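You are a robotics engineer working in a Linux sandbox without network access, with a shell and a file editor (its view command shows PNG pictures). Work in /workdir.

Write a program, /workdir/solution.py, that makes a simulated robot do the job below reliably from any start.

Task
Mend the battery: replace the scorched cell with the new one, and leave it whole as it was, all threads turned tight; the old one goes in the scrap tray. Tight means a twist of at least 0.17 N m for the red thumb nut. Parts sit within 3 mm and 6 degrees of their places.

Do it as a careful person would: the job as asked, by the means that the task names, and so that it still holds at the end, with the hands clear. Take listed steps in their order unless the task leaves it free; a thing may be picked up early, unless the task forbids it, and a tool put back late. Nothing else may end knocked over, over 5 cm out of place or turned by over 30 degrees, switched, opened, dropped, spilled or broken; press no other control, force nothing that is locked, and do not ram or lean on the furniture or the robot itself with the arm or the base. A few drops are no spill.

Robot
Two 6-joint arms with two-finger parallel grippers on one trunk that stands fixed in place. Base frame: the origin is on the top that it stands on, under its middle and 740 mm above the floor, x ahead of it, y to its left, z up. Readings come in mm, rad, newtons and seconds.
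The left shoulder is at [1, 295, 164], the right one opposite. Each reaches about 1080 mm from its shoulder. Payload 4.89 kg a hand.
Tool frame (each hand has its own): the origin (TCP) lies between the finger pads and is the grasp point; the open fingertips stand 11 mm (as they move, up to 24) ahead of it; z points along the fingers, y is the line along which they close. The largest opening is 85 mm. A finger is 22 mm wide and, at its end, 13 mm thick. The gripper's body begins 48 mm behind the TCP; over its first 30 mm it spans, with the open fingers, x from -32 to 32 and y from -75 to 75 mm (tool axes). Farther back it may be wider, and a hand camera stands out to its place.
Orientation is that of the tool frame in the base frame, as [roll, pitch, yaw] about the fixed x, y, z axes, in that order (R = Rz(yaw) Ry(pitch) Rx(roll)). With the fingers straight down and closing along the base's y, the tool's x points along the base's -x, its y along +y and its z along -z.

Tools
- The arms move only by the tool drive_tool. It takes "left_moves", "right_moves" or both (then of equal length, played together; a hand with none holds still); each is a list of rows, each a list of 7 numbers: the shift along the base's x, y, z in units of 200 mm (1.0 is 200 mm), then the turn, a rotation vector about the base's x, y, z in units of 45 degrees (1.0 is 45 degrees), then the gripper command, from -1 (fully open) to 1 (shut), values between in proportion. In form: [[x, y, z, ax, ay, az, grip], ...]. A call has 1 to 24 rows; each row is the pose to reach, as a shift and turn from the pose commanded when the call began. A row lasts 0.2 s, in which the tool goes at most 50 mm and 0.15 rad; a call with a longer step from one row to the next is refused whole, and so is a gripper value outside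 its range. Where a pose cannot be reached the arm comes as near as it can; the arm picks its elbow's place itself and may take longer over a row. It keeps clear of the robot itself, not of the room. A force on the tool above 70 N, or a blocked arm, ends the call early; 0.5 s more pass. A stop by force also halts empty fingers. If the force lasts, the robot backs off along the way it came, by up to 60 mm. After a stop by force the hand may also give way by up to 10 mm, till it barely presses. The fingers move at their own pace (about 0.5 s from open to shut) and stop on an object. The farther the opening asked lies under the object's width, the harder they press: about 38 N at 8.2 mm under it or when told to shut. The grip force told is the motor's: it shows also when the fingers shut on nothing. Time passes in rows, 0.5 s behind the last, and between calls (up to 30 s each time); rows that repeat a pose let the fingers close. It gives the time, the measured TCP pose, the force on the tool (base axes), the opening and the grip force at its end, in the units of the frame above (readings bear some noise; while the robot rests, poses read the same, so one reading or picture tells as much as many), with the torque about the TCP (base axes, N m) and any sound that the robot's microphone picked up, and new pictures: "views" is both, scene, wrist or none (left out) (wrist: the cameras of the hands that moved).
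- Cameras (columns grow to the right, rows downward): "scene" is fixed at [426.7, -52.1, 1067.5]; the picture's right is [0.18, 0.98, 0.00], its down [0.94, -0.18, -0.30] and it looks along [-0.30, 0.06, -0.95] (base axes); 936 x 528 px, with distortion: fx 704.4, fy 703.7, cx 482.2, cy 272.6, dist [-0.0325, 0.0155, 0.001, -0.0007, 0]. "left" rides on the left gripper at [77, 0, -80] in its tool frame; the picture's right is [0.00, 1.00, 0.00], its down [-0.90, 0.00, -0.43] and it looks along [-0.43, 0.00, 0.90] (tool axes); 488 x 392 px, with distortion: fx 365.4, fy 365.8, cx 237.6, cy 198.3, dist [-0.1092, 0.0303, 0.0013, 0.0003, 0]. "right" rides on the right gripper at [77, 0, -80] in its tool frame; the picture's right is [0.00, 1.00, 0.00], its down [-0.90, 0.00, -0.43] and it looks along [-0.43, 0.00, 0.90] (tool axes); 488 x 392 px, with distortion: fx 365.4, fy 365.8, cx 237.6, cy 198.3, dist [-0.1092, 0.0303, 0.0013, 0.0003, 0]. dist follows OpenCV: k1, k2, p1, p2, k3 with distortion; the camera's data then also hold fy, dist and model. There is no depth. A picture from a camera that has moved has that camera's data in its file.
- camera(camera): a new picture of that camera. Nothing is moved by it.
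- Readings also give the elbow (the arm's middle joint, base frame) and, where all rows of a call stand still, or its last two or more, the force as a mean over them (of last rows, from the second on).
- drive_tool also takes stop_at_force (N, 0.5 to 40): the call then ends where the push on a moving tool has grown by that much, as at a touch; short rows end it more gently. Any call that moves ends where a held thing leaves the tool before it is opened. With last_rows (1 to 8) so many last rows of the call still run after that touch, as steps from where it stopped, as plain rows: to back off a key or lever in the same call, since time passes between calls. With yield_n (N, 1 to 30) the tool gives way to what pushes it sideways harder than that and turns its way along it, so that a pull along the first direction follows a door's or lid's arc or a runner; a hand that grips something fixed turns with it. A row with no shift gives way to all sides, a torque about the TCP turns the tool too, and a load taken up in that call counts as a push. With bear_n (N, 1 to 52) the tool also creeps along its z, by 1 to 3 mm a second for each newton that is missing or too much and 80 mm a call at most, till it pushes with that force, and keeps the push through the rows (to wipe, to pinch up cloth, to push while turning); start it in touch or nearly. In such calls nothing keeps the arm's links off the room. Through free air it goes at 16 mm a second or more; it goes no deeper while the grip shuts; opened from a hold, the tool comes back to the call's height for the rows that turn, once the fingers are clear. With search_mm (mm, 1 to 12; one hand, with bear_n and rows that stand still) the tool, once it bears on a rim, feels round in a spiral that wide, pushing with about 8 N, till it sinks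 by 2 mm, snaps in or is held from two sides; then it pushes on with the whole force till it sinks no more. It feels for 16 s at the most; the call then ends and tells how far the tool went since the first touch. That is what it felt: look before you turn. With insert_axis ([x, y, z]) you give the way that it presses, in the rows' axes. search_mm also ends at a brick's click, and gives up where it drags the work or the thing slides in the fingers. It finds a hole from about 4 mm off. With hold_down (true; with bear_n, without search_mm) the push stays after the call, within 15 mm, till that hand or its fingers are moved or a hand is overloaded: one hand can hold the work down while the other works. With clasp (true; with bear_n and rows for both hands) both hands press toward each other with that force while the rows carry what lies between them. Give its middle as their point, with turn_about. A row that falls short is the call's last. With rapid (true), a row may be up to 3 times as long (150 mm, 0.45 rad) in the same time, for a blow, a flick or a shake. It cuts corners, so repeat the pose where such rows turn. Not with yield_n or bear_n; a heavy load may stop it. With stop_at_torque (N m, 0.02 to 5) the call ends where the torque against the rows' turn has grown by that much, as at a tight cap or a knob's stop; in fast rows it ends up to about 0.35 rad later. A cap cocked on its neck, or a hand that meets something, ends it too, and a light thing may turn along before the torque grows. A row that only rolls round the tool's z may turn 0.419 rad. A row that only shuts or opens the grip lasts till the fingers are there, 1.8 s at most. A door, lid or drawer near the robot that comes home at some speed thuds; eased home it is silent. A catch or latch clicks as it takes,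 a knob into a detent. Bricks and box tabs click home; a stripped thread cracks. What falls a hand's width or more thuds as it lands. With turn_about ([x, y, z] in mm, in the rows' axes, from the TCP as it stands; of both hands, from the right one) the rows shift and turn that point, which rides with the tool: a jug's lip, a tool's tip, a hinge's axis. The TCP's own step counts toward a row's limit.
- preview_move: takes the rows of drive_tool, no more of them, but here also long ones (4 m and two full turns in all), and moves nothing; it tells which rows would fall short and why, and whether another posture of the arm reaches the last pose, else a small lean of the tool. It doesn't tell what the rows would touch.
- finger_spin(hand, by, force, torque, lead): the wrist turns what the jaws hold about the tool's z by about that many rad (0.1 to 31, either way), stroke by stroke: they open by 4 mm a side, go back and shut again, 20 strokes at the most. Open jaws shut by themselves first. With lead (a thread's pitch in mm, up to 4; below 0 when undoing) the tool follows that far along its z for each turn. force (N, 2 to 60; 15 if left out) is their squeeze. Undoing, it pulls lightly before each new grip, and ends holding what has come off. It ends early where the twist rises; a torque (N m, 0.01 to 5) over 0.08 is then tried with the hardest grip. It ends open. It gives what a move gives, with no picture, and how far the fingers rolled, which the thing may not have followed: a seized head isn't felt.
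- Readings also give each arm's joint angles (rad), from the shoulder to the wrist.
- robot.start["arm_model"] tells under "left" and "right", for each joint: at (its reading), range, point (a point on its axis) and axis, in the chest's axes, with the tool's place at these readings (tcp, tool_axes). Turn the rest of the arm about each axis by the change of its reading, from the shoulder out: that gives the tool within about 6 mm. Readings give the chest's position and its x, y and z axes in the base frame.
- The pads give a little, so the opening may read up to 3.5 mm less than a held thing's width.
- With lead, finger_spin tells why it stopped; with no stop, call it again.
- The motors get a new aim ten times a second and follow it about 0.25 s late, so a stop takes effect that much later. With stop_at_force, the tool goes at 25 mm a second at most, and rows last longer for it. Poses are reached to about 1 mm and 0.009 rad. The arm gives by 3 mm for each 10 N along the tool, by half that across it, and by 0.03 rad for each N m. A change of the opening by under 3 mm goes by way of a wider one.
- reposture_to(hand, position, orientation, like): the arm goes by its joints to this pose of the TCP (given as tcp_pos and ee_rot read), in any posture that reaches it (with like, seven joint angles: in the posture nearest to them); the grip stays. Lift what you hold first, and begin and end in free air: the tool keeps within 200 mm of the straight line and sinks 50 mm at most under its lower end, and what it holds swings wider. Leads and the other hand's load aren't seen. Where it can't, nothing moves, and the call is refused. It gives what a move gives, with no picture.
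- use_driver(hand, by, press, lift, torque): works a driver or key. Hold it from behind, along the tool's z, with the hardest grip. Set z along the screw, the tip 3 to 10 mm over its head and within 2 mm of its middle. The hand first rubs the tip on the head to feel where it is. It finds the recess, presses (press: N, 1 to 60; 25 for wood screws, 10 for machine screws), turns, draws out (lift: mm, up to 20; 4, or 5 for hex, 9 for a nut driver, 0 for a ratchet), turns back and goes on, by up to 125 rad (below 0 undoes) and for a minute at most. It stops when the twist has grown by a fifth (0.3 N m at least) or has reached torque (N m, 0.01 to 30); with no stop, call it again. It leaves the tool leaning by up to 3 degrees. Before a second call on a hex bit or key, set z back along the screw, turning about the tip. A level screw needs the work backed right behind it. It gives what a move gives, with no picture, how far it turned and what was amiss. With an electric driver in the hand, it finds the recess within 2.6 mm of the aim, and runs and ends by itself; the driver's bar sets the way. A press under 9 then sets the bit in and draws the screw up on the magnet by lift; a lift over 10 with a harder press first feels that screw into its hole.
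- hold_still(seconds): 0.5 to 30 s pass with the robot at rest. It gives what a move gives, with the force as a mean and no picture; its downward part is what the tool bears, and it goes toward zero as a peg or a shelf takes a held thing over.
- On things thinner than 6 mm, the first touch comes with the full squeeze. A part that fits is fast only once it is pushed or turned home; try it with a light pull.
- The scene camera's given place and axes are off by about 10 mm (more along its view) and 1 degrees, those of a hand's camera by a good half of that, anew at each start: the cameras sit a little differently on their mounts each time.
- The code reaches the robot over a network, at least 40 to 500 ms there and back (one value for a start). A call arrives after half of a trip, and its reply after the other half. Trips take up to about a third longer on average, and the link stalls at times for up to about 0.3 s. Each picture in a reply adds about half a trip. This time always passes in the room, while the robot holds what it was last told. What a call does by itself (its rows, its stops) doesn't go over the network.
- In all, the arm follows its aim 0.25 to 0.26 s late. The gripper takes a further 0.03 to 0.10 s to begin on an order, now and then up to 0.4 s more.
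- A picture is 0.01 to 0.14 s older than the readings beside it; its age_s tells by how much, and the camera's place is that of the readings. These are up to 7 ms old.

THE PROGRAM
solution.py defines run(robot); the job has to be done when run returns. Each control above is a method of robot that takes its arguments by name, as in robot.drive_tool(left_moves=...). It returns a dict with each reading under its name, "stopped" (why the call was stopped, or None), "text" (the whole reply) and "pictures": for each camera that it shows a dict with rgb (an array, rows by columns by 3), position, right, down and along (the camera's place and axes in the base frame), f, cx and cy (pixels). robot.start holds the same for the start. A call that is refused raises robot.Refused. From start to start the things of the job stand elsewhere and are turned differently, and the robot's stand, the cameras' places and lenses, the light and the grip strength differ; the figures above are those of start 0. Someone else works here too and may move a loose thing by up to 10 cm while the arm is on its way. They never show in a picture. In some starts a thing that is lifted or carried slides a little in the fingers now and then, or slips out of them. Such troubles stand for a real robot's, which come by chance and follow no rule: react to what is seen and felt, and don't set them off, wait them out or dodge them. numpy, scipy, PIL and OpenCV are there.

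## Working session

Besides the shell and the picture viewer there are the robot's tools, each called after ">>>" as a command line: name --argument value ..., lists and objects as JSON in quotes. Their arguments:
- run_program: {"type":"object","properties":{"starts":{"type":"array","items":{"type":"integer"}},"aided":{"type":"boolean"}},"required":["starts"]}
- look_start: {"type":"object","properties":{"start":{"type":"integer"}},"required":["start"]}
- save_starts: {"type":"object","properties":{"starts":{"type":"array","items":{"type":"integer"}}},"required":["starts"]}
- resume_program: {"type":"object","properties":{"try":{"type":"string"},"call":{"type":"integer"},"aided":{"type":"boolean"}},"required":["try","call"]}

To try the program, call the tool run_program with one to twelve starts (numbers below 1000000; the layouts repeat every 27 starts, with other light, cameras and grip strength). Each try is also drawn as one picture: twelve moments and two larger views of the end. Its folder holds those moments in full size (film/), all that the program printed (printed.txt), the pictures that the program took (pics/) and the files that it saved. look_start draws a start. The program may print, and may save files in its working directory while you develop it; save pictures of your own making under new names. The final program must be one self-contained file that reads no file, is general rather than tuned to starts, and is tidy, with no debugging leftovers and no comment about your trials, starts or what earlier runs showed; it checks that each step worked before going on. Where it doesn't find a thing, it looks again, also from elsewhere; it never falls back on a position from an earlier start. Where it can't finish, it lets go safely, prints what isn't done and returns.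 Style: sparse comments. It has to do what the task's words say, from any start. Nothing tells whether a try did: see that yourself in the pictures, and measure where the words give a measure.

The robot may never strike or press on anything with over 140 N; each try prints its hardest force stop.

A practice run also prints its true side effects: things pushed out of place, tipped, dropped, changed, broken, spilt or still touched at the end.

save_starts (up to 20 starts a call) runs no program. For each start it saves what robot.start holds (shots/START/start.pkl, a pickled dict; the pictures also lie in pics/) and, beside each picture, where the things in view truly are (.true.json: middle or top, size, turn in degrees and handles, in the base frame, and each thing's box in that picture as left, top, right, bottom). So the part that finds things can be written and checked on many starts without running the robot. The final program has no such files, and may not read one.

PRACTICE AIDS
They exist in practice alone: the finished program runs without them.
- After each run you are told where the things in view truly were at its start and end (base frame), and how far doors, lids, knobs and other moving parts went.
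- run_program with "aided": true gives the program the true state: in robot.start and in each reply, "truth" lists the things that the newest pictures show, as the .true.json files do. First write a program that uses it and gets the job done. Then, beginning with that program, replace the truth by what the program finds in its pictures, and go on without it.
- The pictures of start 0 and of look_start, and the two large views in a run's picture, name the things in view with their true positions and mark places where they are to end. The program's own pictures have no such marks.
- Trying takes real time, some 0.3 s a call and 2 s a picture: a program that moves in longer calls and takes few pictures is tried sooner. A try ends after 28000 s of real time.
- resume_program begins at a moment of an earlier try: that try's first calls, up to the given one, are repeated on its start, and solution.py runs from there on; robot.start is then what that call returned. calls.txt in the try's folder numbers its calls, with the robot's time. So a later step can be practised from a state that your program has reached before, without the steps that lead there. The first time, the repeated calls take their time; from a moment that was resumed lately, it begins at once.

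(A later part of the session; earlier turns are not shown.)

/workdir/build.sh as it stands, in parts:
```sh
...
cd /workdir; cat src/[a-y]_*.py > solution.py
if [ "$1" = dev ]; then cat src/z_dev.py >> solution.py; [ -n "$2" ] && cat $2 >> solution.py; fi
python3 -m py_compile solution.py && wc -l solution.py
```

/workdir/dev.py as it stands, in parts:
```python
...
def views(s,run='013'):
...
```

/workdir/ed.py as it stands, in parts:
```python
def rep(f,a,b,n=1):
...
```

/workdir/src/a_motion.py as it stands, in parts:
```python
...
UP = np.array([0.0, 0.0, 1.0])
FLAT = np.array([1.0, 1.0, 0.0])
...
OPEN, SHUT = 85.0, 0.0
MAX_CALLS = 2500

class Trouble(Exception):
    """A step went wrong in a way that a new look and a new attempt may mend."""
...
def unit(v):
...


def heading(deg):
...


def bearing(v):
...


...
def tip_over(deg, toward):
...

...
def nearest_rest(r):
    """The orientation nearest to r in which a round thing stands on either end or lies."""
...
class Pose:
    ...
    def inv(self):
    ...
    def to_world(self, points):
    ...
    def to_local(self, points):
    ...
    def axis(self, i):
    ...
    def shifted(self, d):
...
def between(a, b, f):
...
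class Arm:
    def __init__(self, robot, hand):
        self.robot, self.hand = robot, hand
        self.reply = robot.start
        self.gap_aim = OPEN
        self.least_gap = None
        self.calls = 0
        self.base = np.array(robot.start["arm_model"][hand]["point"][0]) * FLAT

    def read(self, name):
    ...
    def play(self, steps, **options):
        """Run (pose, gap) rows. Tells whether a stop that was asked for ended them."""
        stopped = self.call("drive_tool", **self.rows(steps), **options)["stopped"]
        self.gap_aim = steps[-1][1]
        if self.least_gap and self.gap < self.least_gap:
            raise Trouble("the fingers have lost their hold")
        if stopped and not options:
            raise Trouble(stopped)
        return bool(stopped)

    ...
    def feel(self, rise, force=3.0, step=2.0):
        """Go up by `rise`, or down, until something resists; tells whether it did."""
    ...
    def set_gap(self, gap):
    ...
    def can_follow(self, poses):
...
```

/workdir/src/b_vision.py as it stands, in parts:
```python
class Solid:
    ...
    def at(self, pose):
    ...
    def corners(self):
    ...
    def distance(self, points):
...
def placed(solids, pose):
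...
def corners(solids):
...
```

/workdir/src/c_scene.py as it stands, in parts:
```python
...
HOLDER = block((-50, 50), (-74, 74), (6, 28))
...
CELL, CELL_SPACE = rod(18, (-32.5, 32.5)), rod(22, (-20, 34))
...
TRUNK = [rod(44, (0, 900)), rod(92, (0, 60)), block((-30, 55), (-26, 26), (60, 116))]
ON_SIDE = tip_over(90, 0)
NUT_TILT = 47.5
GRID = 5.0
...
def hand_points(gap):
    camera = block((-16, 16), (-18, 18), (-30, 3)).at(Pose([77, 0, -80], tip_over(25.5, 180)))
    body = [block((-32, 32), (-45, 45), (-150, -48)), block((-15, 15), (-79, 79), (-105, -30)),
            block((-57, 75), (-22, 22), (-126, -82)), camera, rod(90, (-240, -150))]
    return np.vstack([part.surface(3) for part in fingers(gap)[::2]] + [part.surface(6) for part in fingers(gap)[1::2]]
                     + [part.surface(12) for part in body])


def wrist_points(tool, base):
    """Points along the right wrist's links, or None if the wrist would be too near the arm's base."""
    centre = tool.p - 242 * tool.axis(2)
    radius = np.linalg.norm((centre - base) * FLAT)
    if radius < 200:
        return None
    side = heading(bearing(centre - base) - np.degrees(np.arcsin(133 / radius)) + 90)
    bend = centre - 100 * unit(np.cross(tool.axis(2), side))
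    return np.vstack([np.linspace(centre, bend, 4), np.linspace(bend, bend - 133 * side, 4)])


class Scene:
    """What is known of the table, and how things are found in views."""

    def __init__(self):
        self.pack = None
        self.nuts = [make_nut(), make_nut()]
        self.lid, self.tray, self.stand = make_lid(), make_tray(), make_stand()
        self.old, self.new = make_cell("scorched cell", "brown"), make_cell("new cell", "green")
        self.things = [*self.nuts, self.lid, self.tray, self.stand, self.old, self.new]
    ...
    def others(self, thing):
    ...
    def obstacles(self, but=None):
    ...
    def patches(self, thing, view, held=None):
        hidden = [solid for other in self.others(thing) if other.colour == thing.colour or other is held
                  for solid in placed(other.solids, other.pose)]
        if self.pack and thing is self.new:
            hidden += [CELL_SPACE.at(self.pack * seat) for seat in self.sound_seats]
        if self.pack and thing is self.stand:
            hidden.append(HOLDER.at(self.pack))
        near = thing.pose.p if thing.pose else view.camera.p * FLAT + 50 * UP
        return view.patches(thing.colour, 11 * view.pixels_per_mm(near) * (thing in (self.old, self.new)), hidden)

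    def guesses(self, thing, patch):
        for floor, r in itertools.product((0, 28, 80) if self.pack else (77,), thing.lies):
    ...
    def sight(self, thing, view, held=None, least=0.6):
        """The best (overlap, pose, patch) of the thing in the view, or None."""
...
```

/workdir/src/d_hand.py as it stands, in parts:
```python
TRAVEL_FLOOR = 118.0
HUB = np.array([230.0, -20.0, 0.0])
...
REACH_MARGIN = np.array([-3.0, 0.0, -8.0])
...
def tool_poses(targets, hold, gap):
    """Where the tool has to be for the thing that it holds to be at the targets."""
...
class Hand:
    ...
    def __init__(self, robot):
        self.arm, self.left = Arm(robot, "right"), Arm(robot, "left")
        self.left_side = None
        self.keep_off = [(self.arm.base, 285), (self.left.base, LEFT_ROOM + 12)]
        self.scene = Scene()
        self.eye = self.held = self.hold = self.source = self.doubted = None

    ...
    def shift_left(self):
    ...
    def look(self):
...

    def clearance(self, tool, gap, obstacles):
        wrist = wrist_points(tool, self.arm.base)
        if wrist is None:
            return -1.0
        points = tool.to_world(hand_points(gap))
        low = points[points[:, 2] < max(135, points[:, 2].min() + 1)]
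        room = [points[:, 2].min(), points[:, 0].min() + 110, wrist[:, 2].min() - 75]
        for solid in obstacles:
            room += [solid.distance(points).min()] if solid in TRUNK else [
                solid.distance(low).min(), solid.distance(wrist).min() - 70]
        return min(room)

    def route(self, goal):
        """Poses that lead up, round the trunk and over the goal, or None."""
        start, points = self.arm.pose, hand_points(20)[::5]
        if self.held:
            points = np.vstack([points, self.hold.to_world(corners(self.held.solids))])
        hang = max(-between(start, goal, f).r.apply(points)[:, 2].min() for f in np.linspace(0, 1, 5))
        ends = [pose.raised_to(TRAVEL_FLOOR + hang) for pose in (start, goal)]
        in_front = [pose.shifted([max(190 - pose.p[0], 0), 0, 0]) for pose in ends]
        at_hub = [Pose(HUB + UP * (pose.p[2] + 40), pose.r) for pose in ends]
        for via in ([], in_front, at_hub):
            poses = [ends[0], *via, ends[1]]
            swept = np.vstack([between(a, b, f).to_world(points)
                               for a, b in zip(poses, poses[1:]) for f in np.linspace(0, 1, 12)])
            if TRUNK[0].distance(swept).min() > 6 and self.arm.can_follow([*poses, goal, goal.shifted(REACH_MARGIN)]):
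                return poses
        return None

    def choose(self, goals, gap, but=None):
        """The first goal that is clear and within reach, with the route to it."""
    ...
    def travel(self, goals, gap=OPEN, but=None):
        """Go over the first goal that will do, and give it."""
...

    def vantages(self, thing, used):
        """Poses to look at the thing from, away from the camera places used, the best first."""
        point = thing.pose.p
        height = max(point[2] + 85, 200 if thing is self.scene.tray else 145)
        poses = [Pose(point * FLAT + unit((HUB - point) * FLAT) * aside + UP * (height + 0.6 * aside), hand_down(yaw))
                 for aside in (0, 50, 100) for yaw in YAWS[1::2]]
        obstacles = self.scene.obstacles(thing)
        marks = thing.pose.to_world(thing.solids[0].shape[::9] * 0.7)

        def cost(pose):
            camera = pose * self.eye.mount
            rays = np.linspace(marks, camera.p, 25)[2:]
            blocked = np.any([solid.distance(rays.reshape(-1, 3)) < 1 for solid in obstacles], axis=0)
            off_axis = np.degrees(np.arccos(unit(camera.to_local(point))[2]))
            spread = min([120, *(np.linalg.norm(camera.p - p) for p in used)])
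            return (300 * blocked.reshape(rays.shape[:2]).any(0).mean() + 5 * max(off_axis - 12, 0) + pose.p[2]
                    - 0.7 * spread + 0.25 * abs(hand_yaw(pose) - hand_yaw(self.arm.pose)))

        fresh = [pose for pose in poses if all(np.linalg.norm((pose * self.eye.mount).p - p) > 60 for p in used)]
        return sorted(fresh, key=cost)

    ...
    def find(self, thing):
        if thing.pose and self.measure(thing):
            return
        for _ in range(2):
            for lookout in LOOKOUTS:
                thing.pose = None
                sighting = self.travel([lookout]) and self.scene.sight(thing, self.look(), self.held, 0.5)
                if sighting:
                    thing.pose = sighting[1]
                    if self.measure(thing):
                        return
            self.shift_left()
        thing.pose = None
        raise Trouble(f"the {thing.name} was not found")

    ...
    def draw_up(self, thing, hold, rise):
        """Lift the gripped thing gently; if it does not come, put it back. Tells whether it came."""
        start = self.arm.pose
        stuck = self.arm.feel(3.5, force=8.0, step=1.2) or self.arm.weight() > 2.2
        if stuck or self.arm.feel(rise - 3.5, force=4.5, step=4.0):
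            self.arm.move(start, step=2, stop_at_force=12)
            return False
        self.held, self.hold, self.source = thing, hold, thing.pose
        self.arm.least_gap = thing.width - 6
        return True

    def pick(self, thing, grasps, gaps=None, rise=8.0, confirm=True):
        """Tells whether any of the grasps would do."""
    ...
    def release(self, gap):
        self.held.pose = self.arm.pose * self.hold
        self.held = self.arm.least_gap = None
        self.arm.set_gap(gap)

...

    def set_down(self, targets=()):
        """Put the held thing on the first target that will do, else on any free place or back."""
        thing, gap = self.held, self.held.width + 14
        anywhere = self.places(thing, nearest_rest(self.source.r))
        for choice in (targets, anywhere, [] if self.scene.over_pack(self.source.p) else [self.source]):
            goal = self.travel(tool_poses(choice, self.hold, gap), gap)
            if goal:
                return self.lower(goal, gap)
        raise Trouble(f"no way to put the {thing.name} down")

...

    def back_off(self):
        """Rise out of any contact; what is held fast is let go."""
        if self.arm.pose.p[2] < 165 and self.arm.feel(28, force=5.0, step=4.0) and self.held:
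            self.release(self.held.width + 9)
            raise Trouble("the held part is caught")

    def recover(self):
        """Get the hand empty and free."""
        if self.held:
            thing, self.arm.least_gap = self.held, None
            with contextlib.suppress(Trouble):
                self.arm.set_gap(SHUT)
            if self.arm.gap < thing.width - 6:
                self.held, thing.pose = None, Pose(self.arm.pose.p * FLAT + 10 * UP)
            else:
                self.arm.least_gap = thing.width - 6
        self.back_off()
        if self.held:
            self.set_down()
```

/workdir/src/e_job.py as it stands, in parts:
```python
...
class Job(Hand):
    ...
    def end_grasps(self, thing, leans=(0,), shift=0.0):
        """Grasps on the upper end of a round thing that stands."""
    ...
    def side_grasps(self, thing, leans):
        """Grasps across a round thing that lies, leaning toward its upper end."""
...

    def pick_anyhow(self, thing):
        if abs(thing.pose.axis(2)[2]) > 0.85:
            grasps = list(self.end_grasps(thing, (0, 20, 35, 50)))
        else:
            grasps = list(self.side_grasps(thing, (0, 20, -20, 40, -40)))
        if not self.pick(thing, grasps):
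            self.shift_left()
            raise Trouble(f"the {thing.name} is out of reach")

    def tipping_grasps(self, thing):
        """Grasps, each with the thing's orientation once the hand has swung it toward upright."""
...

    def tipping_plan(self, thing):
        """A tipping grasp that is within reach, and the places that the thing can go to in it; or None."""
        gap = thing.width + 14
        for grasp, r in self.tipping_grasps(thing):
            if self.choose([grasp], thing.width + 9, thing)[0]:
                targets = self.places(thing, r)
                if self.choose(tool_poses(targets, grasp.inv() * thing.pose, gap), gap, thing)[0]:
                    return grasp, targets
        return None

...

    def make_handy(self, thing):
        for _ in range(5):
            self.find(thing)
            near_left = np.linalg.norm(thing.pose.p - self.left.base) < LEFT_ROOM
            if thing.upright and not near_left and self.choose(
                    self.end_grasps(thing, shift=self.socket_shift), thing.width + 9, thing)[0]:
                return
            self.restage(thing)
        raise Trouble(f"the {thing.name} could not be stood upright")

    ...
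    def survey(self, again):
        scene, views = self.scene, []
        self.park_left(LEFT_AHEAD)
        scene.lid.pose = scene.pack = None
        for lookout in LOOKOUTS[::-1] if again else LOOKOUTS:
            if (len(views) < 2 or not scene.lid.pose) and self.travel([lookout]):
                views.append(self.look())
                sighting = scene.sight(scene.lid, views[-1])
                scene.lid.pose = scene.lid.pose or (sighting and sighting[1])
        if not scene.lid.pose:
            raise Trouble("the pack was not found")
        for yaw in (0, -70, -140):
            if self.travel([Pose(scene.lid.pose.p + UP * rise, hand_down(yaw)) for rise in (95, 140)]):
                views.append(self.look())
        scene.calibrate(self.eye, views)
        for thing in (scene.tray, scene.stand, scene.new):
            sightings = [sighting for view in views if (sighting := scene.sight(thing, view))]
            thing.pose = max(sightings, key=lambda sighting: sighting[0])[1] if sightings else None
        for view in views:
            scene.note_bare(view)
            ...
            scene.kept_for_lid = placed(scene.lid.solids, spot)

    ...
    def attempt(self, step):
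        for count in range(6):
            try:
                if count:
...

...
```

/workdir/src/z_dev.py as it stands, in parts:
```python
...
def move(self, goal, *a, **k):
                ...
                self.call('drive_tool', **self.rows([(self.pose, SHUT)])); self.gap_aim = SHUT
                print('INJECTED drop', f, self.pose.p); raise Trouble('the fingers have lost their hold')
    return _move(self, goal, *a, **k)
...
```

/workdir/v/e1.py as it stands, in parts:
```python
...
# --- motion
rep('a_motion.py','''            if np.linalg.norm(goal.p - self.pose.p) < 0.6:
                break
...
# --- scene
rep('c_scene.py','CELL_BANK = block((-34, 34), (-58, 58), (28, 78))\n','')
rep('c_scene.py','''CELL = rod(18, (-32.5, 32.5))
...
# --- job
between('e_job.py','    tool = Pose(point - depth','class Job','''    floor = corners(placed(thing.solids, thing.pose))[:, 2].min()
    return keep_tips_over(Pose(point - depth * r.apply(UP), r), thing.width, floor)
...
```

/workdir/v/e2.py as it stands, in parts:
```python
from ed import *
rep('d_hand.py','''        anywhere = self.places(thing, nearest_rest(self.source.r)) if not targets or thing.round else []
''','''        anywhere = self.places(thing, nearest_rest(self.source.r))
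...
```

```bash
cd /workdir; cat > v/e3.py <<'EOF'
from ed import *
rep('a_motion.py','self.least_gap = None','self.hold_gap = None')
rep('a_motion.py','''        if self.least_gap and self.gap < self.least_gap:
            raise Trouble("the fingers have lost their hold")
''','''        if self.hold_gap and abs(self.gap - self.hold_gap) > 1.6:
            raise Trouble("the held thing has slipped")
''')
rep('a_motion.py','MAX_CALLS = 2500','MAX_CALLS = 4000')
rep('c_scene.py','(-105, -30))','(-105, -38))')
rep('c_scene.py','''ON_SIDE = tip_over(90, 0)
''','''SIDE_WALL_NORMAL, SIDE_WALL_DISTANCE = heading(64.6), 697.0
ON_SIDE = tip_over(90, 0)
''')
between('c_scene.py','def wrist_points','class Scene','''def arm_points(tool, base):
    """Points along the right wrist's links and the elbow, or None if the arm cannot fold or stretch so far."""
    centre = tool.p - 242 * tool.axis(2)
    radius = np.linalg.norm((centre - base) * FLAT)
    if radius < 200:
        return None
    ahead = heading(bearing(centre - base) - np.degrees(np.arcsin(133 / radius)))
    side, shoulder = np.cross(UP, ahead), base + 164 * UP
    bend = centre - 100 * unit(np.cross(tool.axis(2), side))
    reach = bend - 133 * side - shoulder
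    length = np.linalg.norm(reach)
    if not 120 < length < 815:
        return None
    rise = np.arctan2(reach[2], reach @ ahead) + np.arccos((425 ** 2 + length ** 2 - 392 ** 2) / (2 * 425 * length))
    elbow = shoulder + 425 * (ahead * np.cos(rise) + UP * np.sin(rise))
    return np.vstack([np.linspace(centre, bend, 4), np.linspace(bend, shoulder + reach, 4)]), elbow


''')
between('c_scene.py','''        hidden = [solid for other in self.others(thing) if other.colour''','''        near = thing.pose.p if thing.pose''','''        hidden = [solid for other in self.others(thing) if other.colour == thing.colour or other is held
                  for solid in placed(other.solids, other.pose)]
        if thing.pose:
            top = corners(placed(thing.solids, thing.pose))[:, 2].max()
            hidden += [solid for solid in self.obstacles(thing) if solid.corners[:, 2].max() > top + 10]
        if self.pack and thing is self.new:
            hidden += [CELL_SPACE.at(self.pack * seat) for seat in self.sound_seats]
        if self.pack and thing is self.stand:
            hidden.append(HOLDER.at(self.pack))
''')
between('d_hand.py','    def clearance(self','        points = tool.to_world(hand_points(gap))','''    def elbow_room(self, tool):
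        arm = arm_points(tool, self.arm.base)
        if arm is None:
            return -1.0
        return (self.scene.pack or Pose(HUB)).to_local(arm[1]) @ SIDE_WALL_NORMAL + SIDE_WALL_DISTANCE - 72

    def clearance(self, tool, gap, obstacles):
        if self.elbow_room(tool) < 0:
            return -1.0
        wrist, _ = arm_points(tool, self.arm.base)
''')
between('d_hand.py','            swept = np.vstack([between(a, b, f).to_world(points)','        return None\n\n    def choose','''            way = [between(a, b, f) for a, b in zip(poses, poses[1:]) for f in np.linspace(0, 1, 12)]
            if (min(map(self.elbow_room, way[1:])) > min(self.elbow_room(way[0]), 0) - 1
                    and TRUNK[0].distance(np.vstack([pose.to_world(points) for pose in way])).min() > 6
                    and self.arm.can_follow([*poses, goal, goal.shifted(REACH_MARGIN)])):
                return poses
''')
rep('d_hand.py','(self.arm.base, 285)','(self.arm.base, 312)')
rep('d_hand.py','''    def vantages(self''','''    def look_out(self, lookout):
        """A view from the lookout, or from as near to it as the arm can come; or None."""
        inward = unit((HUB - lookout.p) * FLAT)
        return self.travel([lookout.shifted(inward * aside) for aside in (0, 40, 80, 120)]) and self.look()

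    def vantages(self''')
rep('d_hand.py','for aside in (0, 50, 100) for','for aside in (0, 45, 90, 135) for')
rep('d_hand.py','''                sighting = self.travel([lookout]) and self.scene.sight(thing, self.look(), self.held, 0.5)
''','''                view = self.look_out(lookout)
                sighting = view and self.scene.sight(thing, view, self.held, 0.5)
''')
rep('e_job.py','''            if (len(views) < 2 or not scene.lid.pose) and self.travel([lookout]):
                views.append(self.look())
                sighting = scene.sight(scene.lid, views[-1])
''','''            if (len(views) < 2 or not scene.lid.pose) and (view := self.look_out(lookout)):
                views.append(view)
                sighting = scene.sight(scene.lid, view)
''')
rep('d_hand.py','''        self.arm.least_gap = thing.width - 6
        return True''','''        self.arm.hold_gap = self.arm.gap
        return True''')
rep('d_hand.py','self.held = self.arm.least_gap = None','self.held = self.arm.hold_gap = None')
rep('d_hand.py','''    def set_down(self, targets=()):
        """Put the held thing on the first target that will do, else on any free place or back."""
        thing, gap = self.held, self.held.width + 14
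''','''    def set_down(self, targets=(), gap=None):
        """Put the held thing on the first target that will do, else on any free place or back."""
        thing, gap = self.held, gap or self.held.width + 14
''')
s=open('src/d_hand.py').read(); i=s.index('    def back_off(self')
open('src/d_hand.py','w').write(s[:i]+'''    def back_off(self):
        """Rise out of any contact; what is held fast is let go."""
        rise = min(TRAVEL_FLOOR - self.arm.pose.to_world(self.outline())[:, 2].min(), 28)
        if rise > 5 and self.arm.feel(rise, force=5.0, step=4.0) and self.held:
            self.release(self.held.width + 9)
            raise Trouble("the held part is caught")

    def recover(self):
        """Get the hand empty and free."""
        if self.held:
            thing, self.arm.hold_gap = self.held, None
            with contextlib.suppress(Trouble):
                self.arm.set_gap(SHUT)
            if self.arm.gap < thing.width - 8:
                self.held, thing.pose = None, Pose(self.arm.pose.p * FLAT + 80 * UP)
            else:
                self.arm.hold_gap = self.arm.gap
        self.back_off()
        if self.held:
            self.set_down(gap=OPEN)
''')
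between('d_hand.py','    def route(self','        hang = max(','''    def outline(self):
        """Points of the hand and of what it holds, in the tool frame."""
        load = [self.hold.to_world(corners(self.held.solids))] if self.held else []
        return np.vstack([hand_points(20)[::5], *load])

    def route(self, goal):
        """Poses that lead up, round the trunk and over the goal, or None."""
        start, points = self.arm.pose, self.outline()
''')
between('e_job.py','    def tipping_plan(self','    def make_handy','''    def plan(self, thing, moves):
        """The first of the moves, each a grasp and places to put the thing at, that the arm can do; or None."""
        gap = thing.width + 14
        for grasp, places in moves:
            if self.choose([grasp], thing.width + 9, thing)[0]:
                hold = grasp.inv() * thing.pose
                goal, _ = self.choose(tool_poses(places(), hold, gap), gap, thing)
                if goal:
                    return grasp, goal * hold
        return None

    def tipping_plan(self, thing):
        return self.plan(thing, ((grasp, functools.partial(self.places, thing, r)) for grasp, r in self.tipping_grasps(thing)))

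    def tipping_places(self, thing):
        """A few places, not all facing the same way, from which the thing could be tipped."""
        start, found = thing.pose, []
        for pose in self.places(thing, nearest_rest(start.r), range(-180, 180, 45)):
            if len(found) < 4 and all((pose.r * other.r.inv()).magnitude() > 0.1 for other in found):
                thing.pose = pose
                found += [pose] if self.tipping_plan(thing) else []
        thing.pose = start
        return found

    def restage(self, thing):
        """One step toward having a round thing upright at a handy place."""
        plan = None
        if thing.pose.axis(2)[2] < 0.85:
            plan = self.tipping_plan(thing)
            if not plan:
                places = self.tipping_places(thing)
                plan = self.plan(thing, ((grasp, places.copy) for grasp in self.any_grasps(thing)))
        if plan and self.pick(thing, [plan[0]]):
            self.set_down([plan[1]])
        else:
            self.pick_anyhow(thing)
            self.set_down()

''')
between('e_job.py','    def pick_anyhow(self','            self.shift_left()','''    def any_grasps(self, thing):
        if abs(thing.pose.axis(2)[2]) > 0.85:
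            return list(self.end_grasps(thing, (0, 20, 35, 50)))
        return list(self.side_grasps(thing, (0, 20, -20, 40, -40)))

    def pick_anyhow(self, thing):
        if not self.pick(thing, self.any_grasps(thing)):
''')
rep('e_job.py','        for count in range(6):\n            try:','        for count in range(9):\n            try:')
rep('z_dev.py',"raise Trouble('the fingers have lost their hold')","raise Trouble('the held thing has slipped')")
EOF
python3 v/e3.py && ./build.sh dev; grep -n "least_gap\|wrist_points" src/*
```

```text
1562 solution.py
```

```bash
cd /workdir; ls; wc -l src/*.py; cat build.sh; cat src/a_motion.py
```

```text
__pycache__
base.py
build.sh
dev.py
ed.py
lg.sh
mkres.py
mont.py
pics
runs
shots
solution.py
src
start0
util.py
v
  238 src/a_motion.py
  217 src/b_vision.py
  299 src/c_scene.py
  299 src/d_hand.py
  411 src/e_job.py
   98 src/z_dev.py
 1562 total
#!/bin/bash
# build.sh [dev] [extra file]
cd /workdir; cat src/[a-y]_*.py > solution.py
if [ "$1" = dev ]; then cat src/z_dev.py >> solution.py; [ -n "$2" ] && cat $2 >> solution.py; fi
python3 -m py_compile solution.py && wc -l solution.py
"""Replace the scorched cell of the battery pack, with the right arm and its hand camera.

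Lengths are in mm and angles in degrees, unless a name says otherwise.
"""
import contextlib
import copy
import functools
import itertools

import cv2
import numpy as np
from scipy.optimize import least_squares
from scipy.spatial.transform import Rotation as Rot

UP = np.array([0.0, 0.0, 1.0])
FLAT = np.array([1.0, 1.0, 0.0])
FLIP = Rot.from_euler("x", 180, degrees=True)
OPEN, SHUT = 85.0, 0.0
MAX_CALLS = 4000


class Trouble(Exception):
    """A step went wrong in a way that a new look and a new attempt may mend."""


class GiveUp(Exception):
    """The job cannot be finished."""


def unit(v):
    return np.asarray(v, float) / max(np.linalg.norm(v), 1e-9)


def heading(deg):
    return np.array([np.cos(np.radians(deg)), np.sin(np.radians(deg)), 0.0])


def bearing(v):
    return np.degrees(np.arctan2(v[1], v[0]))


def about_z(deg):
    return Rot.from_euler("z", deg, degrees=True)


def tip_over(deg, toward):
    return Rot.from_rotvec(heading(toward + 90) * np.radians(deg))


def swing(a, b):
    """The shortest rotation that takes direction a to direction b."""
    axis = np.cross(a, b)
    return Rot.from_rotvec(unit(axis) * np.arctan2(np.linalg.norm(axis), np.dot(a, b)))


def nearest_rest(r):
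    """The orientation nearest to r in which a round thing stands on either end or lies."""
    axis = r.apply(UP)
    return swing(axis, unit(axis * (UP if abs(axis[2]) > 0.7 else FLAT))) * r


class Pose:
    def __init__(self, p=(0, 0, 0), r=None):
        self.p = np.array(p, float)
        self.r = Rot.identity() if r is None else r

    def __mul__(self, other):
        return Pose(self.p + self.r.apply(other.p), self.r * other.r)

    def inv(self):
        return Pose(-self.r.inv().apply(self.p), self.r.inv())

    def to_world(self, points):
        return np.asarray(points, float) @ self.r.as_matrix().T + self.p

    def to_local(self, points):
        return (np.asarray(points, float) - self.p) @ self.r.as_matrix()

    def axis(self, i):
        return self.r.as_matrix()[:, i]

    def shifted(self, d):
        return Pose(self.p + d, self.r)

    def raised_to(self, z):
        return self.shifted(UP * max(z - self.p[2], 0))

    def spun(self, deg):
        return Pose(self.p, about_z(deg) * self.r)

    @property
    def yaw(self):
        return bearing(self.axis(0))


def hand_down(yaw, lean=0.0, toward=0.0):
    """Fingers down, the camera on the side `yaw`, the wrist leaning to the side `toward`."""
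    return tip_over(lean, toward) * about_z(yaw) * FLIP


def lean_and_yaw(r):
    """In rad; the yaw is given on the branch that the wrist's last joint can follow."""
    lean = swing(UP, -r.apply(UP))
    yaw = Pose(r=lean.inv() * r).yaw
    return np.append(lean.as_rotvec(), np.radians((yaw + 300) % 360 - 300))


def hand_yaw(pose):
    return np.degrees(lean_and_yaw(pose.r)[3])


def between(a, b, f):
    v = (1 - f) * lean_and_yaw(a.r) + f * lean_and_yaw(b.r)
    return Pose((1 - f) * a.p + f * b.p, Rot.from_rotvec(v[:3]) * Rot.from_rotvec(UP * v[3]) * FLIP)


def tip_reach(gap):
    """How far the fingertips stand ahead of the TCP at this opening."""
    return float(np.interp(gap, [0, 17, 33, 50, 70, 85], [24.0, 24.4, 23.3, 21.0, 16.5, 11.0]))


class Arm:
    def __init__(self, robot, hand):
        self.robot, self.hand = robot, hand
        self.reply = robot.start
        self.gap_aim = OPEN
        self.hold_gap = None
        self.calls = 0
        self.base = np.array(robot.start["arm_model"][hand]["point"][0]) * FLAT

    def read(self, name):
        return np.array(self.reply[f"{self.hand}_{name}"], float)

    @property
    def pose(self):
        return Pose(self.read("tcp_pos"), Rot.from_euler("xyz", self.read("ee_rot")))

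    @property
    def gap(self):
        return float(self.read("finger_gap"))

    def call(self, name, **args):
        self.calls += 1
        if self.calls > MAX_CALLS:
            raise GiveUp("too many attempts")
        try:
            reply = getattr(self.robot, name)(**args)
        except self.robot.Refused as refusal:
            raise Trouble(f"a move was refused: {refusal}") from None
        if f"{self.hand}_tcp_pos" in reply:
            self.reply = reply
        return reply

    def rows(self, steps):
        start, rows, last = self.pose, [], np.zeros(3)
        for pose, gap in steps:
            turn = (pose.r * start.r.inv()).as_rotvec()
            last = min(turn, turn - 2 * np.pi * unit(turn), key=lambda v: np.linalg.norm(v - last))
            grip = np.clip(1 - 2 * gap / OPEN, -1, 1)
            rows.append([float(v) for v in (*(pose.p - start.p) / 200, *last / (np.pi / 4), grip)])
        return {f"{self.hand}_moves": rows}

    def play(self, steps, **options):
        """Run (pose, gap) rows. Tells whether a stop that was asked for ended them."""
        stopped = self.call("drive_tool", **self.rows(steps), **options)["stopped"]
        self.gap_aim = steps[-1][1]
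        if self.hold_gap and abs(self.gap - self.hold_gap) > 1.6:
            raise Trouble("the held thing has slipped")
        if stopped and not options:
            raise Trouble(stopped)
        return bool(stopped)

    def move(self, goal, gap=None, step=40.0, turn_step=8.0, **options):
        start, gap = self.pose, self.gap_aim if gap is None else gap
        turn = np.degrees(lean_and_yaw(goal.r) - lean_and_yaw(start.r))
        angle = np.linalg.norm(turn[:3]) + abs(turn[3])
        n = int(max(np.linalg.norm(goal.p - start.p) / step, angle / turn_step)) + 1
        shares = [0.4 / n, *(np.arange(1, n) / n), 1 - 0.4 / n, 1.0] if n > 1 else [1.0]
        steps = [(between(start, goal, f), gap) for f in shares]
        for i in range(0, len(steps), 20):
            if self.play(steps[i:i + 20], **options):
                return True
        if np.linalg.norm(self.pose.p - goal.p) > 8:
            raise Trouble("a pose was not reached")
        return False

    def settle(self, goal):
        """Take out the small error with which a pose is reached."""
        for _ in range(3):
            if np.linalg.norm(goal.p - self.pose.p) < 0.6 or np.linalg.norm(self.read("contact_force")) > 5:
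                break
            self.move(goal)

    def approach(self, goal):
        if self.feel_to(goal, 5.0, 10.0):
            raise Trouble("the hand met something on its way")

    def feel(self, rise, force=3.0, step=2.0):
        """Go up by `rise`, or down, until something resists; tells whether it did."""
        return self.feel_to(self.pose.shifted(UP * rise), force, step)

    def feel_to(self, goal, force=3.0, step=2.0):
        """A stop counts only if a second push ends at the same place."""
        last = None
        for _ in range(6):
            if not self.move(goal, step=step, stop_at_force=force):
                return False
            if last is not None and np.linalg.norm(self.pose.p - last) < 1.5:
                break
            last = self.pose.p
        return True

    def set_gap(self, gap):
        self.play([(self.pose, gap)])

    def weight(self):
        self.call("hold_still", seconds=1.0)
        return -self.read("contact_force")[2]

    def can_follow(self, poses):
        legs = zip([self.pose, *poses], poses)
        steps = [(between(a, b, f), self.gap_aim) for a, b in legs for f in (1 / 3, 2 / 3, 1)]
        try:
            return "fall short" not in self.call("preview_move", **self.rows(steps))["text"]
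        except Trouble:
            return False

    def turn_aside(self, direction):
        """Swing the arm about its base till the hand is in that direction, high over the table."""
        start = self.pose
        offset = (start.p - self.base) * FLAT
        sweep, radius = direction - bearing(offset), np.linalg.norm(offset)
        steps = []
        for f in np.linspace(0, 1, 25)[1:]:
            p = self.base + heading(bearing(offset) + sweep * f) * (radius + (560 - radius) * f)
            p[2] = start.p[2] + (420 - start.p[2]) * min(1, 3 * f)
            steps.append((Pose(p, about_z(sweep * f) * start.r), OPEN))
        self.play(steps)
```

```bash
cd /workdir; cat src/d_hand.py
```

```text
TRAVEL_FLOOR = 118.0
HUB = np.array([230.0, -20.0, 0.0])
LEFT_AHEAD, LEFT_OUT, LEFT_ROOM = -29.0, 39.0, 335.0
MAX_SLIDE = 20.0
REACH_MARGIN = np.array([-3.0, 0.0, -8.0])
YAWS = np.arange(-255, 1, 15)
LOOKOUTS = [Pose(p, hand_down(yaw)) for p, yaw in (
    ((260, -150, 330), 0), ((260, 150, 330), 0), ((130, 130, 280), -20), ((70, -170, 280), -20),
    ((120, -160, 260), -100), ((220, 10, 280), -180), ((220, 170, 260), -90), ((220, -130, 260), -250))]


def keep_tips_over(tool, gap, level):
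    lowest = tool.to_world(corners(fingers(gap)[::2]))[:, 2].min()
    return tool.shifted(UP * max(level + 1.8 - lowest, 0))


def tool_poses(targets, hold, gap):
    """Where the tool has to be for the thing that it holds to be at the targets."""
    return (keep_tips_over(target * hold.inv(), gap, 0) for target in targets)


class Hand:
    """The right hand: it looks for things, picks them up and puts them down."""

    def __init__(self, robot):
        self.arm, self.left = Arm(robot, "right"), Arm(robot, "left")
        self.left_side = None
        self.keep_off = [(self.arm.base, 312), (self.left.base, LEFT_ROOM + 12)]
        self.scene = Scene()
        self.eye = self.held = self.hold = self.source = self.doubted = None

    def park_left(self, side):
        if side != self.left_side:
            self.left.reply = self.arm.reply
            self.left.turn_aside(side)
            self.left_side = side

    def shift_left(self):
        self.travel([Pose(HUB + 250 * UP, hand_down(-90))])
        self.park_left(LEFT_OUT if self.left_side == LEFT_AHEAD else LEFT_AHEAD)

    def look(self):
        picture = self.arm.call("camera", camera="right")["pictures"]["right"]
        self.eye = self.eye or Eye(picture, self.arm.pose)
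        if self.held:
            self.held.pose = self.arm.pose * self.hold
        return View(self.eye, picture, self.arm.pose, self.arm.gap)

    def elbow_room(self, tool):
        arm = arm_points(tool, self.arm.base)
        if arm is None:
            return -1.0
        return (self.scene.pack or Pose(HUB)).to_local(arm[1]) @ SIDE_WALL_NORMAL + SIDE_WALL_DISTANCE - 72

    def clearance(self, tool, gap, obstacles):
        if self.elbow_room(tool) < 0:
            return -1.0
        wrist, _ = arm_points(tool, self.arm.base)
        points = tool.to_world(hand_points(gap))
        low = points[points[:, 2] < max(135, points[:, 2].min() + 1)]
        room = [points[:, 2].min(), points[:, 0].min() + 110, wrist[:, 2].min() - 75]
        for solid in obstacles:
            room += [solid.distance(points).min()] if solid in TRUNK else [
                solid.distance(low).min(), solid.distance(wrist).min() - 70]
        return min(room)

    def outline(self):
        """Points of the hand and of what it holds, in the tool frame."""
        load = [self.hold.to_world(corners(self.held.solids))] if self.held else []
        return np.vstack([hand_points(20)[::5], *load])

    def route(self, goal):
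        """Poses that lead up, round the trunk and over the goal, or None."""
        start, points = self.arm.pose, self.outline()
        hang = max(-between(start, goal, f).r.apply(points)[:, 2].min() for f in np.linspace(0, 1, 5))
        ends = [pose.raised_to(TRAVEL_FLOOR + hang) for pose in (start, goal)]
        in_front = [pose.shifted([max(190 - pose.p[0], 0), 0, 0]) for pose in ends]
        at_hub = [Pose(HUB + UP * (pose.p[2] + 40), pose.r) for pose in ends]
        for via in ([], in_front, at_hub):
            poses = [ends[0], *via, ends[1]]
            way = [between(a, b, f) for a, b in zip(poses, poses[1:]) for f in np.linspace(0, 1, 12)]
            if (min(map(self.elbow_room, way[1:])) > min(self.elbow_room(way[0]), 0) - 1
                    and TRUNK[0].distance(np.vstack([pose.to_world(points) for pose in way])).min() > 6
                    and self.arm.can_follow([*poses, goal, goal.shifted(REACH_MARGIN)])):
                return poses
        return None

    def choose(self, goals, gap, but=None):
        """The first goal that is clear and within reach, with the route to it."""
        obstacles = self.scene.obstacles(but or self.held)
        clear = (goal for goal in goals
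                 if all(self.clearance(goal.shifted(UP * h), gap, obstacles) > 1 for h in (0, 20, 45)))
        for goal in itertools.islice(clear, 90):
            route = self.route(goal)
            if route:
                return goal, route
        return None, []

    def travel(self, goals, gap=OPEN, but=None):
        """Go over the first goal that will do, and give it."""
        goal, route = self.choose(goals, gap, but)
        for pose in route:
            keep = self.held or pose is route[0]
            turn = (pose.r * self.arm.pose.r.inv()).magnitude()
            if np.linalg.norm(pose.p - self.arm.pose.p) > 2 or turn > 0.03 or not (keep or gap == self.arm.gap_aim):
                self.arm.move(pose, None if keep else gap)
        return goal

    def look_out(self, lookout):
        """A view from the lookout, or from as near to it as the arm can come; or None."""
        inward = unit((HUB - lookout.p) * FLAT)
        return self.travel([lookout.shifted(inward * aside) for aside in (0, 40, 80, 120)]) and self.look()

    def vantages(self, thing, used):
        """Poses to look at the thing from, away from the camera places used, the best first."""
        point = thing.pose.p
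        height = max(point[2] + 85, 200 if thing is self.scene.tray else 145)
        poses = [Pose(point * FLAT + unit((HUB - point) * FLAT) * aside + UP * (height + 0.6 * aside), hand_down(yaw))
                 for aside in (0, 45, 90, 135) for yaw in YAWS[1::2]]
        obstacles = self.scene.obstacles(thing)
        marks = thing.pose.to_world(thing.solids[0].shape[::9] * 0.7)

        def cost(pose):
            camera = pose * self.eye.mount
            rays = np.linspace(marks, camera.p, 25)[2:]
            blocked = np.any([solid.distance(rays.reshape(-1, 3)) < 1 for solid in obstacles], axis=0)
            off_axis = np.degrees(np.arccos(unit(camera.to_local(point))[2]))
            spread = min([120, *(np.linalg.norm(camera.p - p) for p in used)])
            return (300 * blocked.reshape(rays.shape[:2]).any(0).mean() + 5 * max(off_axis - 12, 0) + pose.p[2]
                    - 0.7 * spread + 0.25 * abs(hand_yaw(pose) - hand_yaw(self.arm.pose)))

        fresh = [pose for pose in poses if all(np.linalg.norm((pose * self.eye.mount).p - p) > 60 for p in used)]
        return sorted(fresh, key=cost)

    def measure(self, thing):
        """Look closely, from two sides, where the thing is thought to be. Tells whether it is about there."""
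        sightings, used = [], []
        while len(used) < 4 and len(used) - len(sightings) < 2 and self.travel(self.vantages(thing, used)):
            view = self.look()
            used.append(view.camera.p)
            sighting = self.scene.sight(thing, view, self.held)
            if sighting:
                thing.pose = sighting[1]
                sightings.append(sighting)
                if len(sightings) > 1 and self.scene.locate(thing, sightings[-2:]):
                    return True
        return False

    def find(self, thing):
        if thing.pose and self.measure(thing):
            return
        for _ in range(2):
            for lookout in LOOKOUTS:
                thing.pose = None
                view = self.look_out(lookout)
                sighting = view and self.scene.sight(thing, view, self.held, 0.5)
                if sighting:
                    thing.pose = sighting[1]
                    if self.measure(thing):
                        return
            self.shift_left()
        thing.pose = None
        raise Trouble(f"the {thing.name} was not found")

    def confirm(self, thing):
        """Make sure at the last moment that nobody has moved the thing since it was measured."""
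        if self.doubted is not None and np.linalg.norm(self.doubted - thing.pose.p) < 3:
            return
        view = self.look()
        if view.seen_share(placed(thing.solids, thing.pose), view.open) > 0.4:
            pose = self.scene.refit(thing, view, thing.slack(thing.pose, 0), held=self.held)
            if not pose or np.linalg.norm(pose.p - thing.pose.p) > (8 if thing is self.scene.tray else 3.5):
                self.doubted = thing.pose.p
                raise Trouble(f"the {thing.name} is not where it was")

    def reach_round(self, thing, grasps, gaps, confirm=True):
        """Bring the open fingers round the thing with the first grasp that will do, and give it."""
        for gap in gaps:
            grasp = self.travel(grasps, gap, thing)
            if grasp:
                rise = corners(placed(thing.solids, thing.pose))[:, 2].max() + 8 - grasp.to_world(hand_points(gap))[:, 2].min()
                above = grasp.shifted(UP * rise)
                self.arm.approach(above)
                self.arm.settle(above)
                if confirm:
                    self.confirm(thing)
                if not self.arm.feel_to(grasp, 4.5, 4.0):
                    self.arm.settle(grasp)
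                elif self.arm.pose.p[2] > grasp.p[2] + 2.5:
                    raise Trouble(f"the fingers met something at the {thing.name}")
                return grasp
        return None

    def grip(self, thing):
        self.arm.set_gap(SHUT)
        if abs(self.arm.gap - thing.width) > 4:
            self.arm.set_gap(max(self.arm.gap, thing.width) + 8)
            raise Trouble(f"the fingers missed the {thing.name}")

    def draw_up(self, thing, hold, rise):
        """Lift the gripped thing gently; if it does not come, put it back. Tells whether it came."""
        start = self.arm.pose
        stuck = self.arm.feel(3.5, force=8.0, step=1.2) or self.arm.weight() > 2.2
        if stuck or self.arm.feel(rise - 3.5, force=4.5, step=4.0):
            self.arm.move(start, step=2, stop_at_force=12)
            return False
        self.held, self.hold, self.source = thing, hold, thing.pose
        self.arm.hold_gap = self.arm.gap
        return True

    def pick(self, thing, grasps, gaps=None, rise=8.0, confirm=True):
        """Tells whether any of the grasps would do."""
        gaps = gaps or (thing.width + 16, thing.width + 9)
        grasp = self.reach_round(thing, grasps, gaps, confirm)
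        if grasp:
            self.grip(thing)
            if not self.draw_up(thing, grasp.inv() * thing.pose, rise):
                self.arm.set_gap(gaps[-1])
                raise Trouble(f"the {thing.name} is stuck")
        return bool(grasp)

    def carry_over(self, targets, gap):
        """Bring the held thing over the first target that will do, and give the tool's pose for it."""
        goal = self.travel(tool_poses(targets, self.hold, gap), gap)
        if not goal:
            raise Trouble(f"no way to the {self.held.name}'s place")
        return goal

    def release(self, gap):
        self.held.pose = self.arm.pose * self.hold
        self.held = self.arm.hold_gap = None
        self.arm.set_gap(gap)

    def lower(self, goal, gap):
        self.arm.approach(goal.shifted(UP * (MAX_SLIDE + 4)))
        if not self.arm.feel_to(goal.shifted(-8 * UP), step=3.0):
            raise Trouble(f"the {self.held.name} did not come to rest")
        self.release(gap)

    def places(self, thing, r, spins=range(-180, 180, 30)):
        """Poses on the bare table for the thing, turned by r and by one of the spins, the best first."""
        near = (thing.pose.p + self.scene.pack.p) / 2
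        spots = [(cost + 0.6 * abs(spin), pose) for spin in spins
                 for cost, pose in self.scene.free_spots(thing, about_z(spin) * r, near, self.keep_off)]
        return [pose for _, pose in sorted(spots, key=lambda spot: spot[0])]

    def set_down(self, targets=(), gap=None):
        """Put the held thing on the first target that will do, else on any free place or back."""
        thing, gap = self.held, gap or self.held.width + 14
        anywhere = self.places(thing, nearest_rest(self.source.r))
        for choice in (targets, anywhere, [] if self.scene.over_pack(self.source.p) else [self.source]):
            goal = self.travel(tool_poses(choice, self.hold, gap), gap)
            if goal:
                return self.lower(goal, gap)
        raise Trouble(f"no way to put the {thing.name} down")

    def standing(self, seat, yaw):
        """The pose of the held round thing upright on the seat, with the hand at this yaw."""
        now = self.arm.pose * self.hold
        return Pose(seat.p, about_z(yaw - hand_yaw(self.arm.pose)) * swing(now.axis(2), UP) * now.r)

    def insert(self, targets, depth, gap):
        """Feel the held thing down past the rim, `depth` over its seat, and let go."""
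        for _ in range(3):
            goal = self.carry_over(targets, gap)
            rim = goal.shifted(UP * depth)
            self.arm.approach(rim.shifted(UP * (MAX_SLIDE + 4)))
            if not self.arm.feel_to(rim.shifted(UP * 6), step=4.0):
                self.arm.settle(rim.shifted(UP * 6))
                self.arm.feel_to(goal.shifted(-5 * UP))
            if self.arm.pose.p[2] > goal.p[2] + 2.5:
                self.arm.play([(self.arm.pose, SHUT)] * 2, bear_n=8, search_mm=5)
            if self.arm.pose.p[2] < rim.p[2] - 3:
                return self.release(gap)
            self.back_off()
        raise Trouble(f"the {self.held.name} does not go into its place")

    def back_off(self):
        """Rise out of any contact; what is held fast is let go."""
        rise = min(TRAVEL_FLOOR - self.arm.pose.to_world(self.outline())[:, 2].min(), 28)
        if rise > 5 and self.arm.feel(rise, force=5.0, step=4.0) and self.held:
            self.release(self.held.width + 9)
            raise Trouble("the held part is caught")

    def recover(self):
        """Get the hand empty and free."""
        if self.held:
            thing, self.arm.hold_gap = self.held, None
            with contextlib.suppress(Trouble):
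                self.arm.set_gap(SHUT)
            if self.arm.gap < thing.width - 8:
                self.held, thing.pose = None, Pose(self.arm.pose.p * FLAT + 80 * UP)
            else:
                self.arm.hold_gap = self.arm.gap
        self.back_off()
        if self.held:
            self.set_down(gap=OPEN)
```

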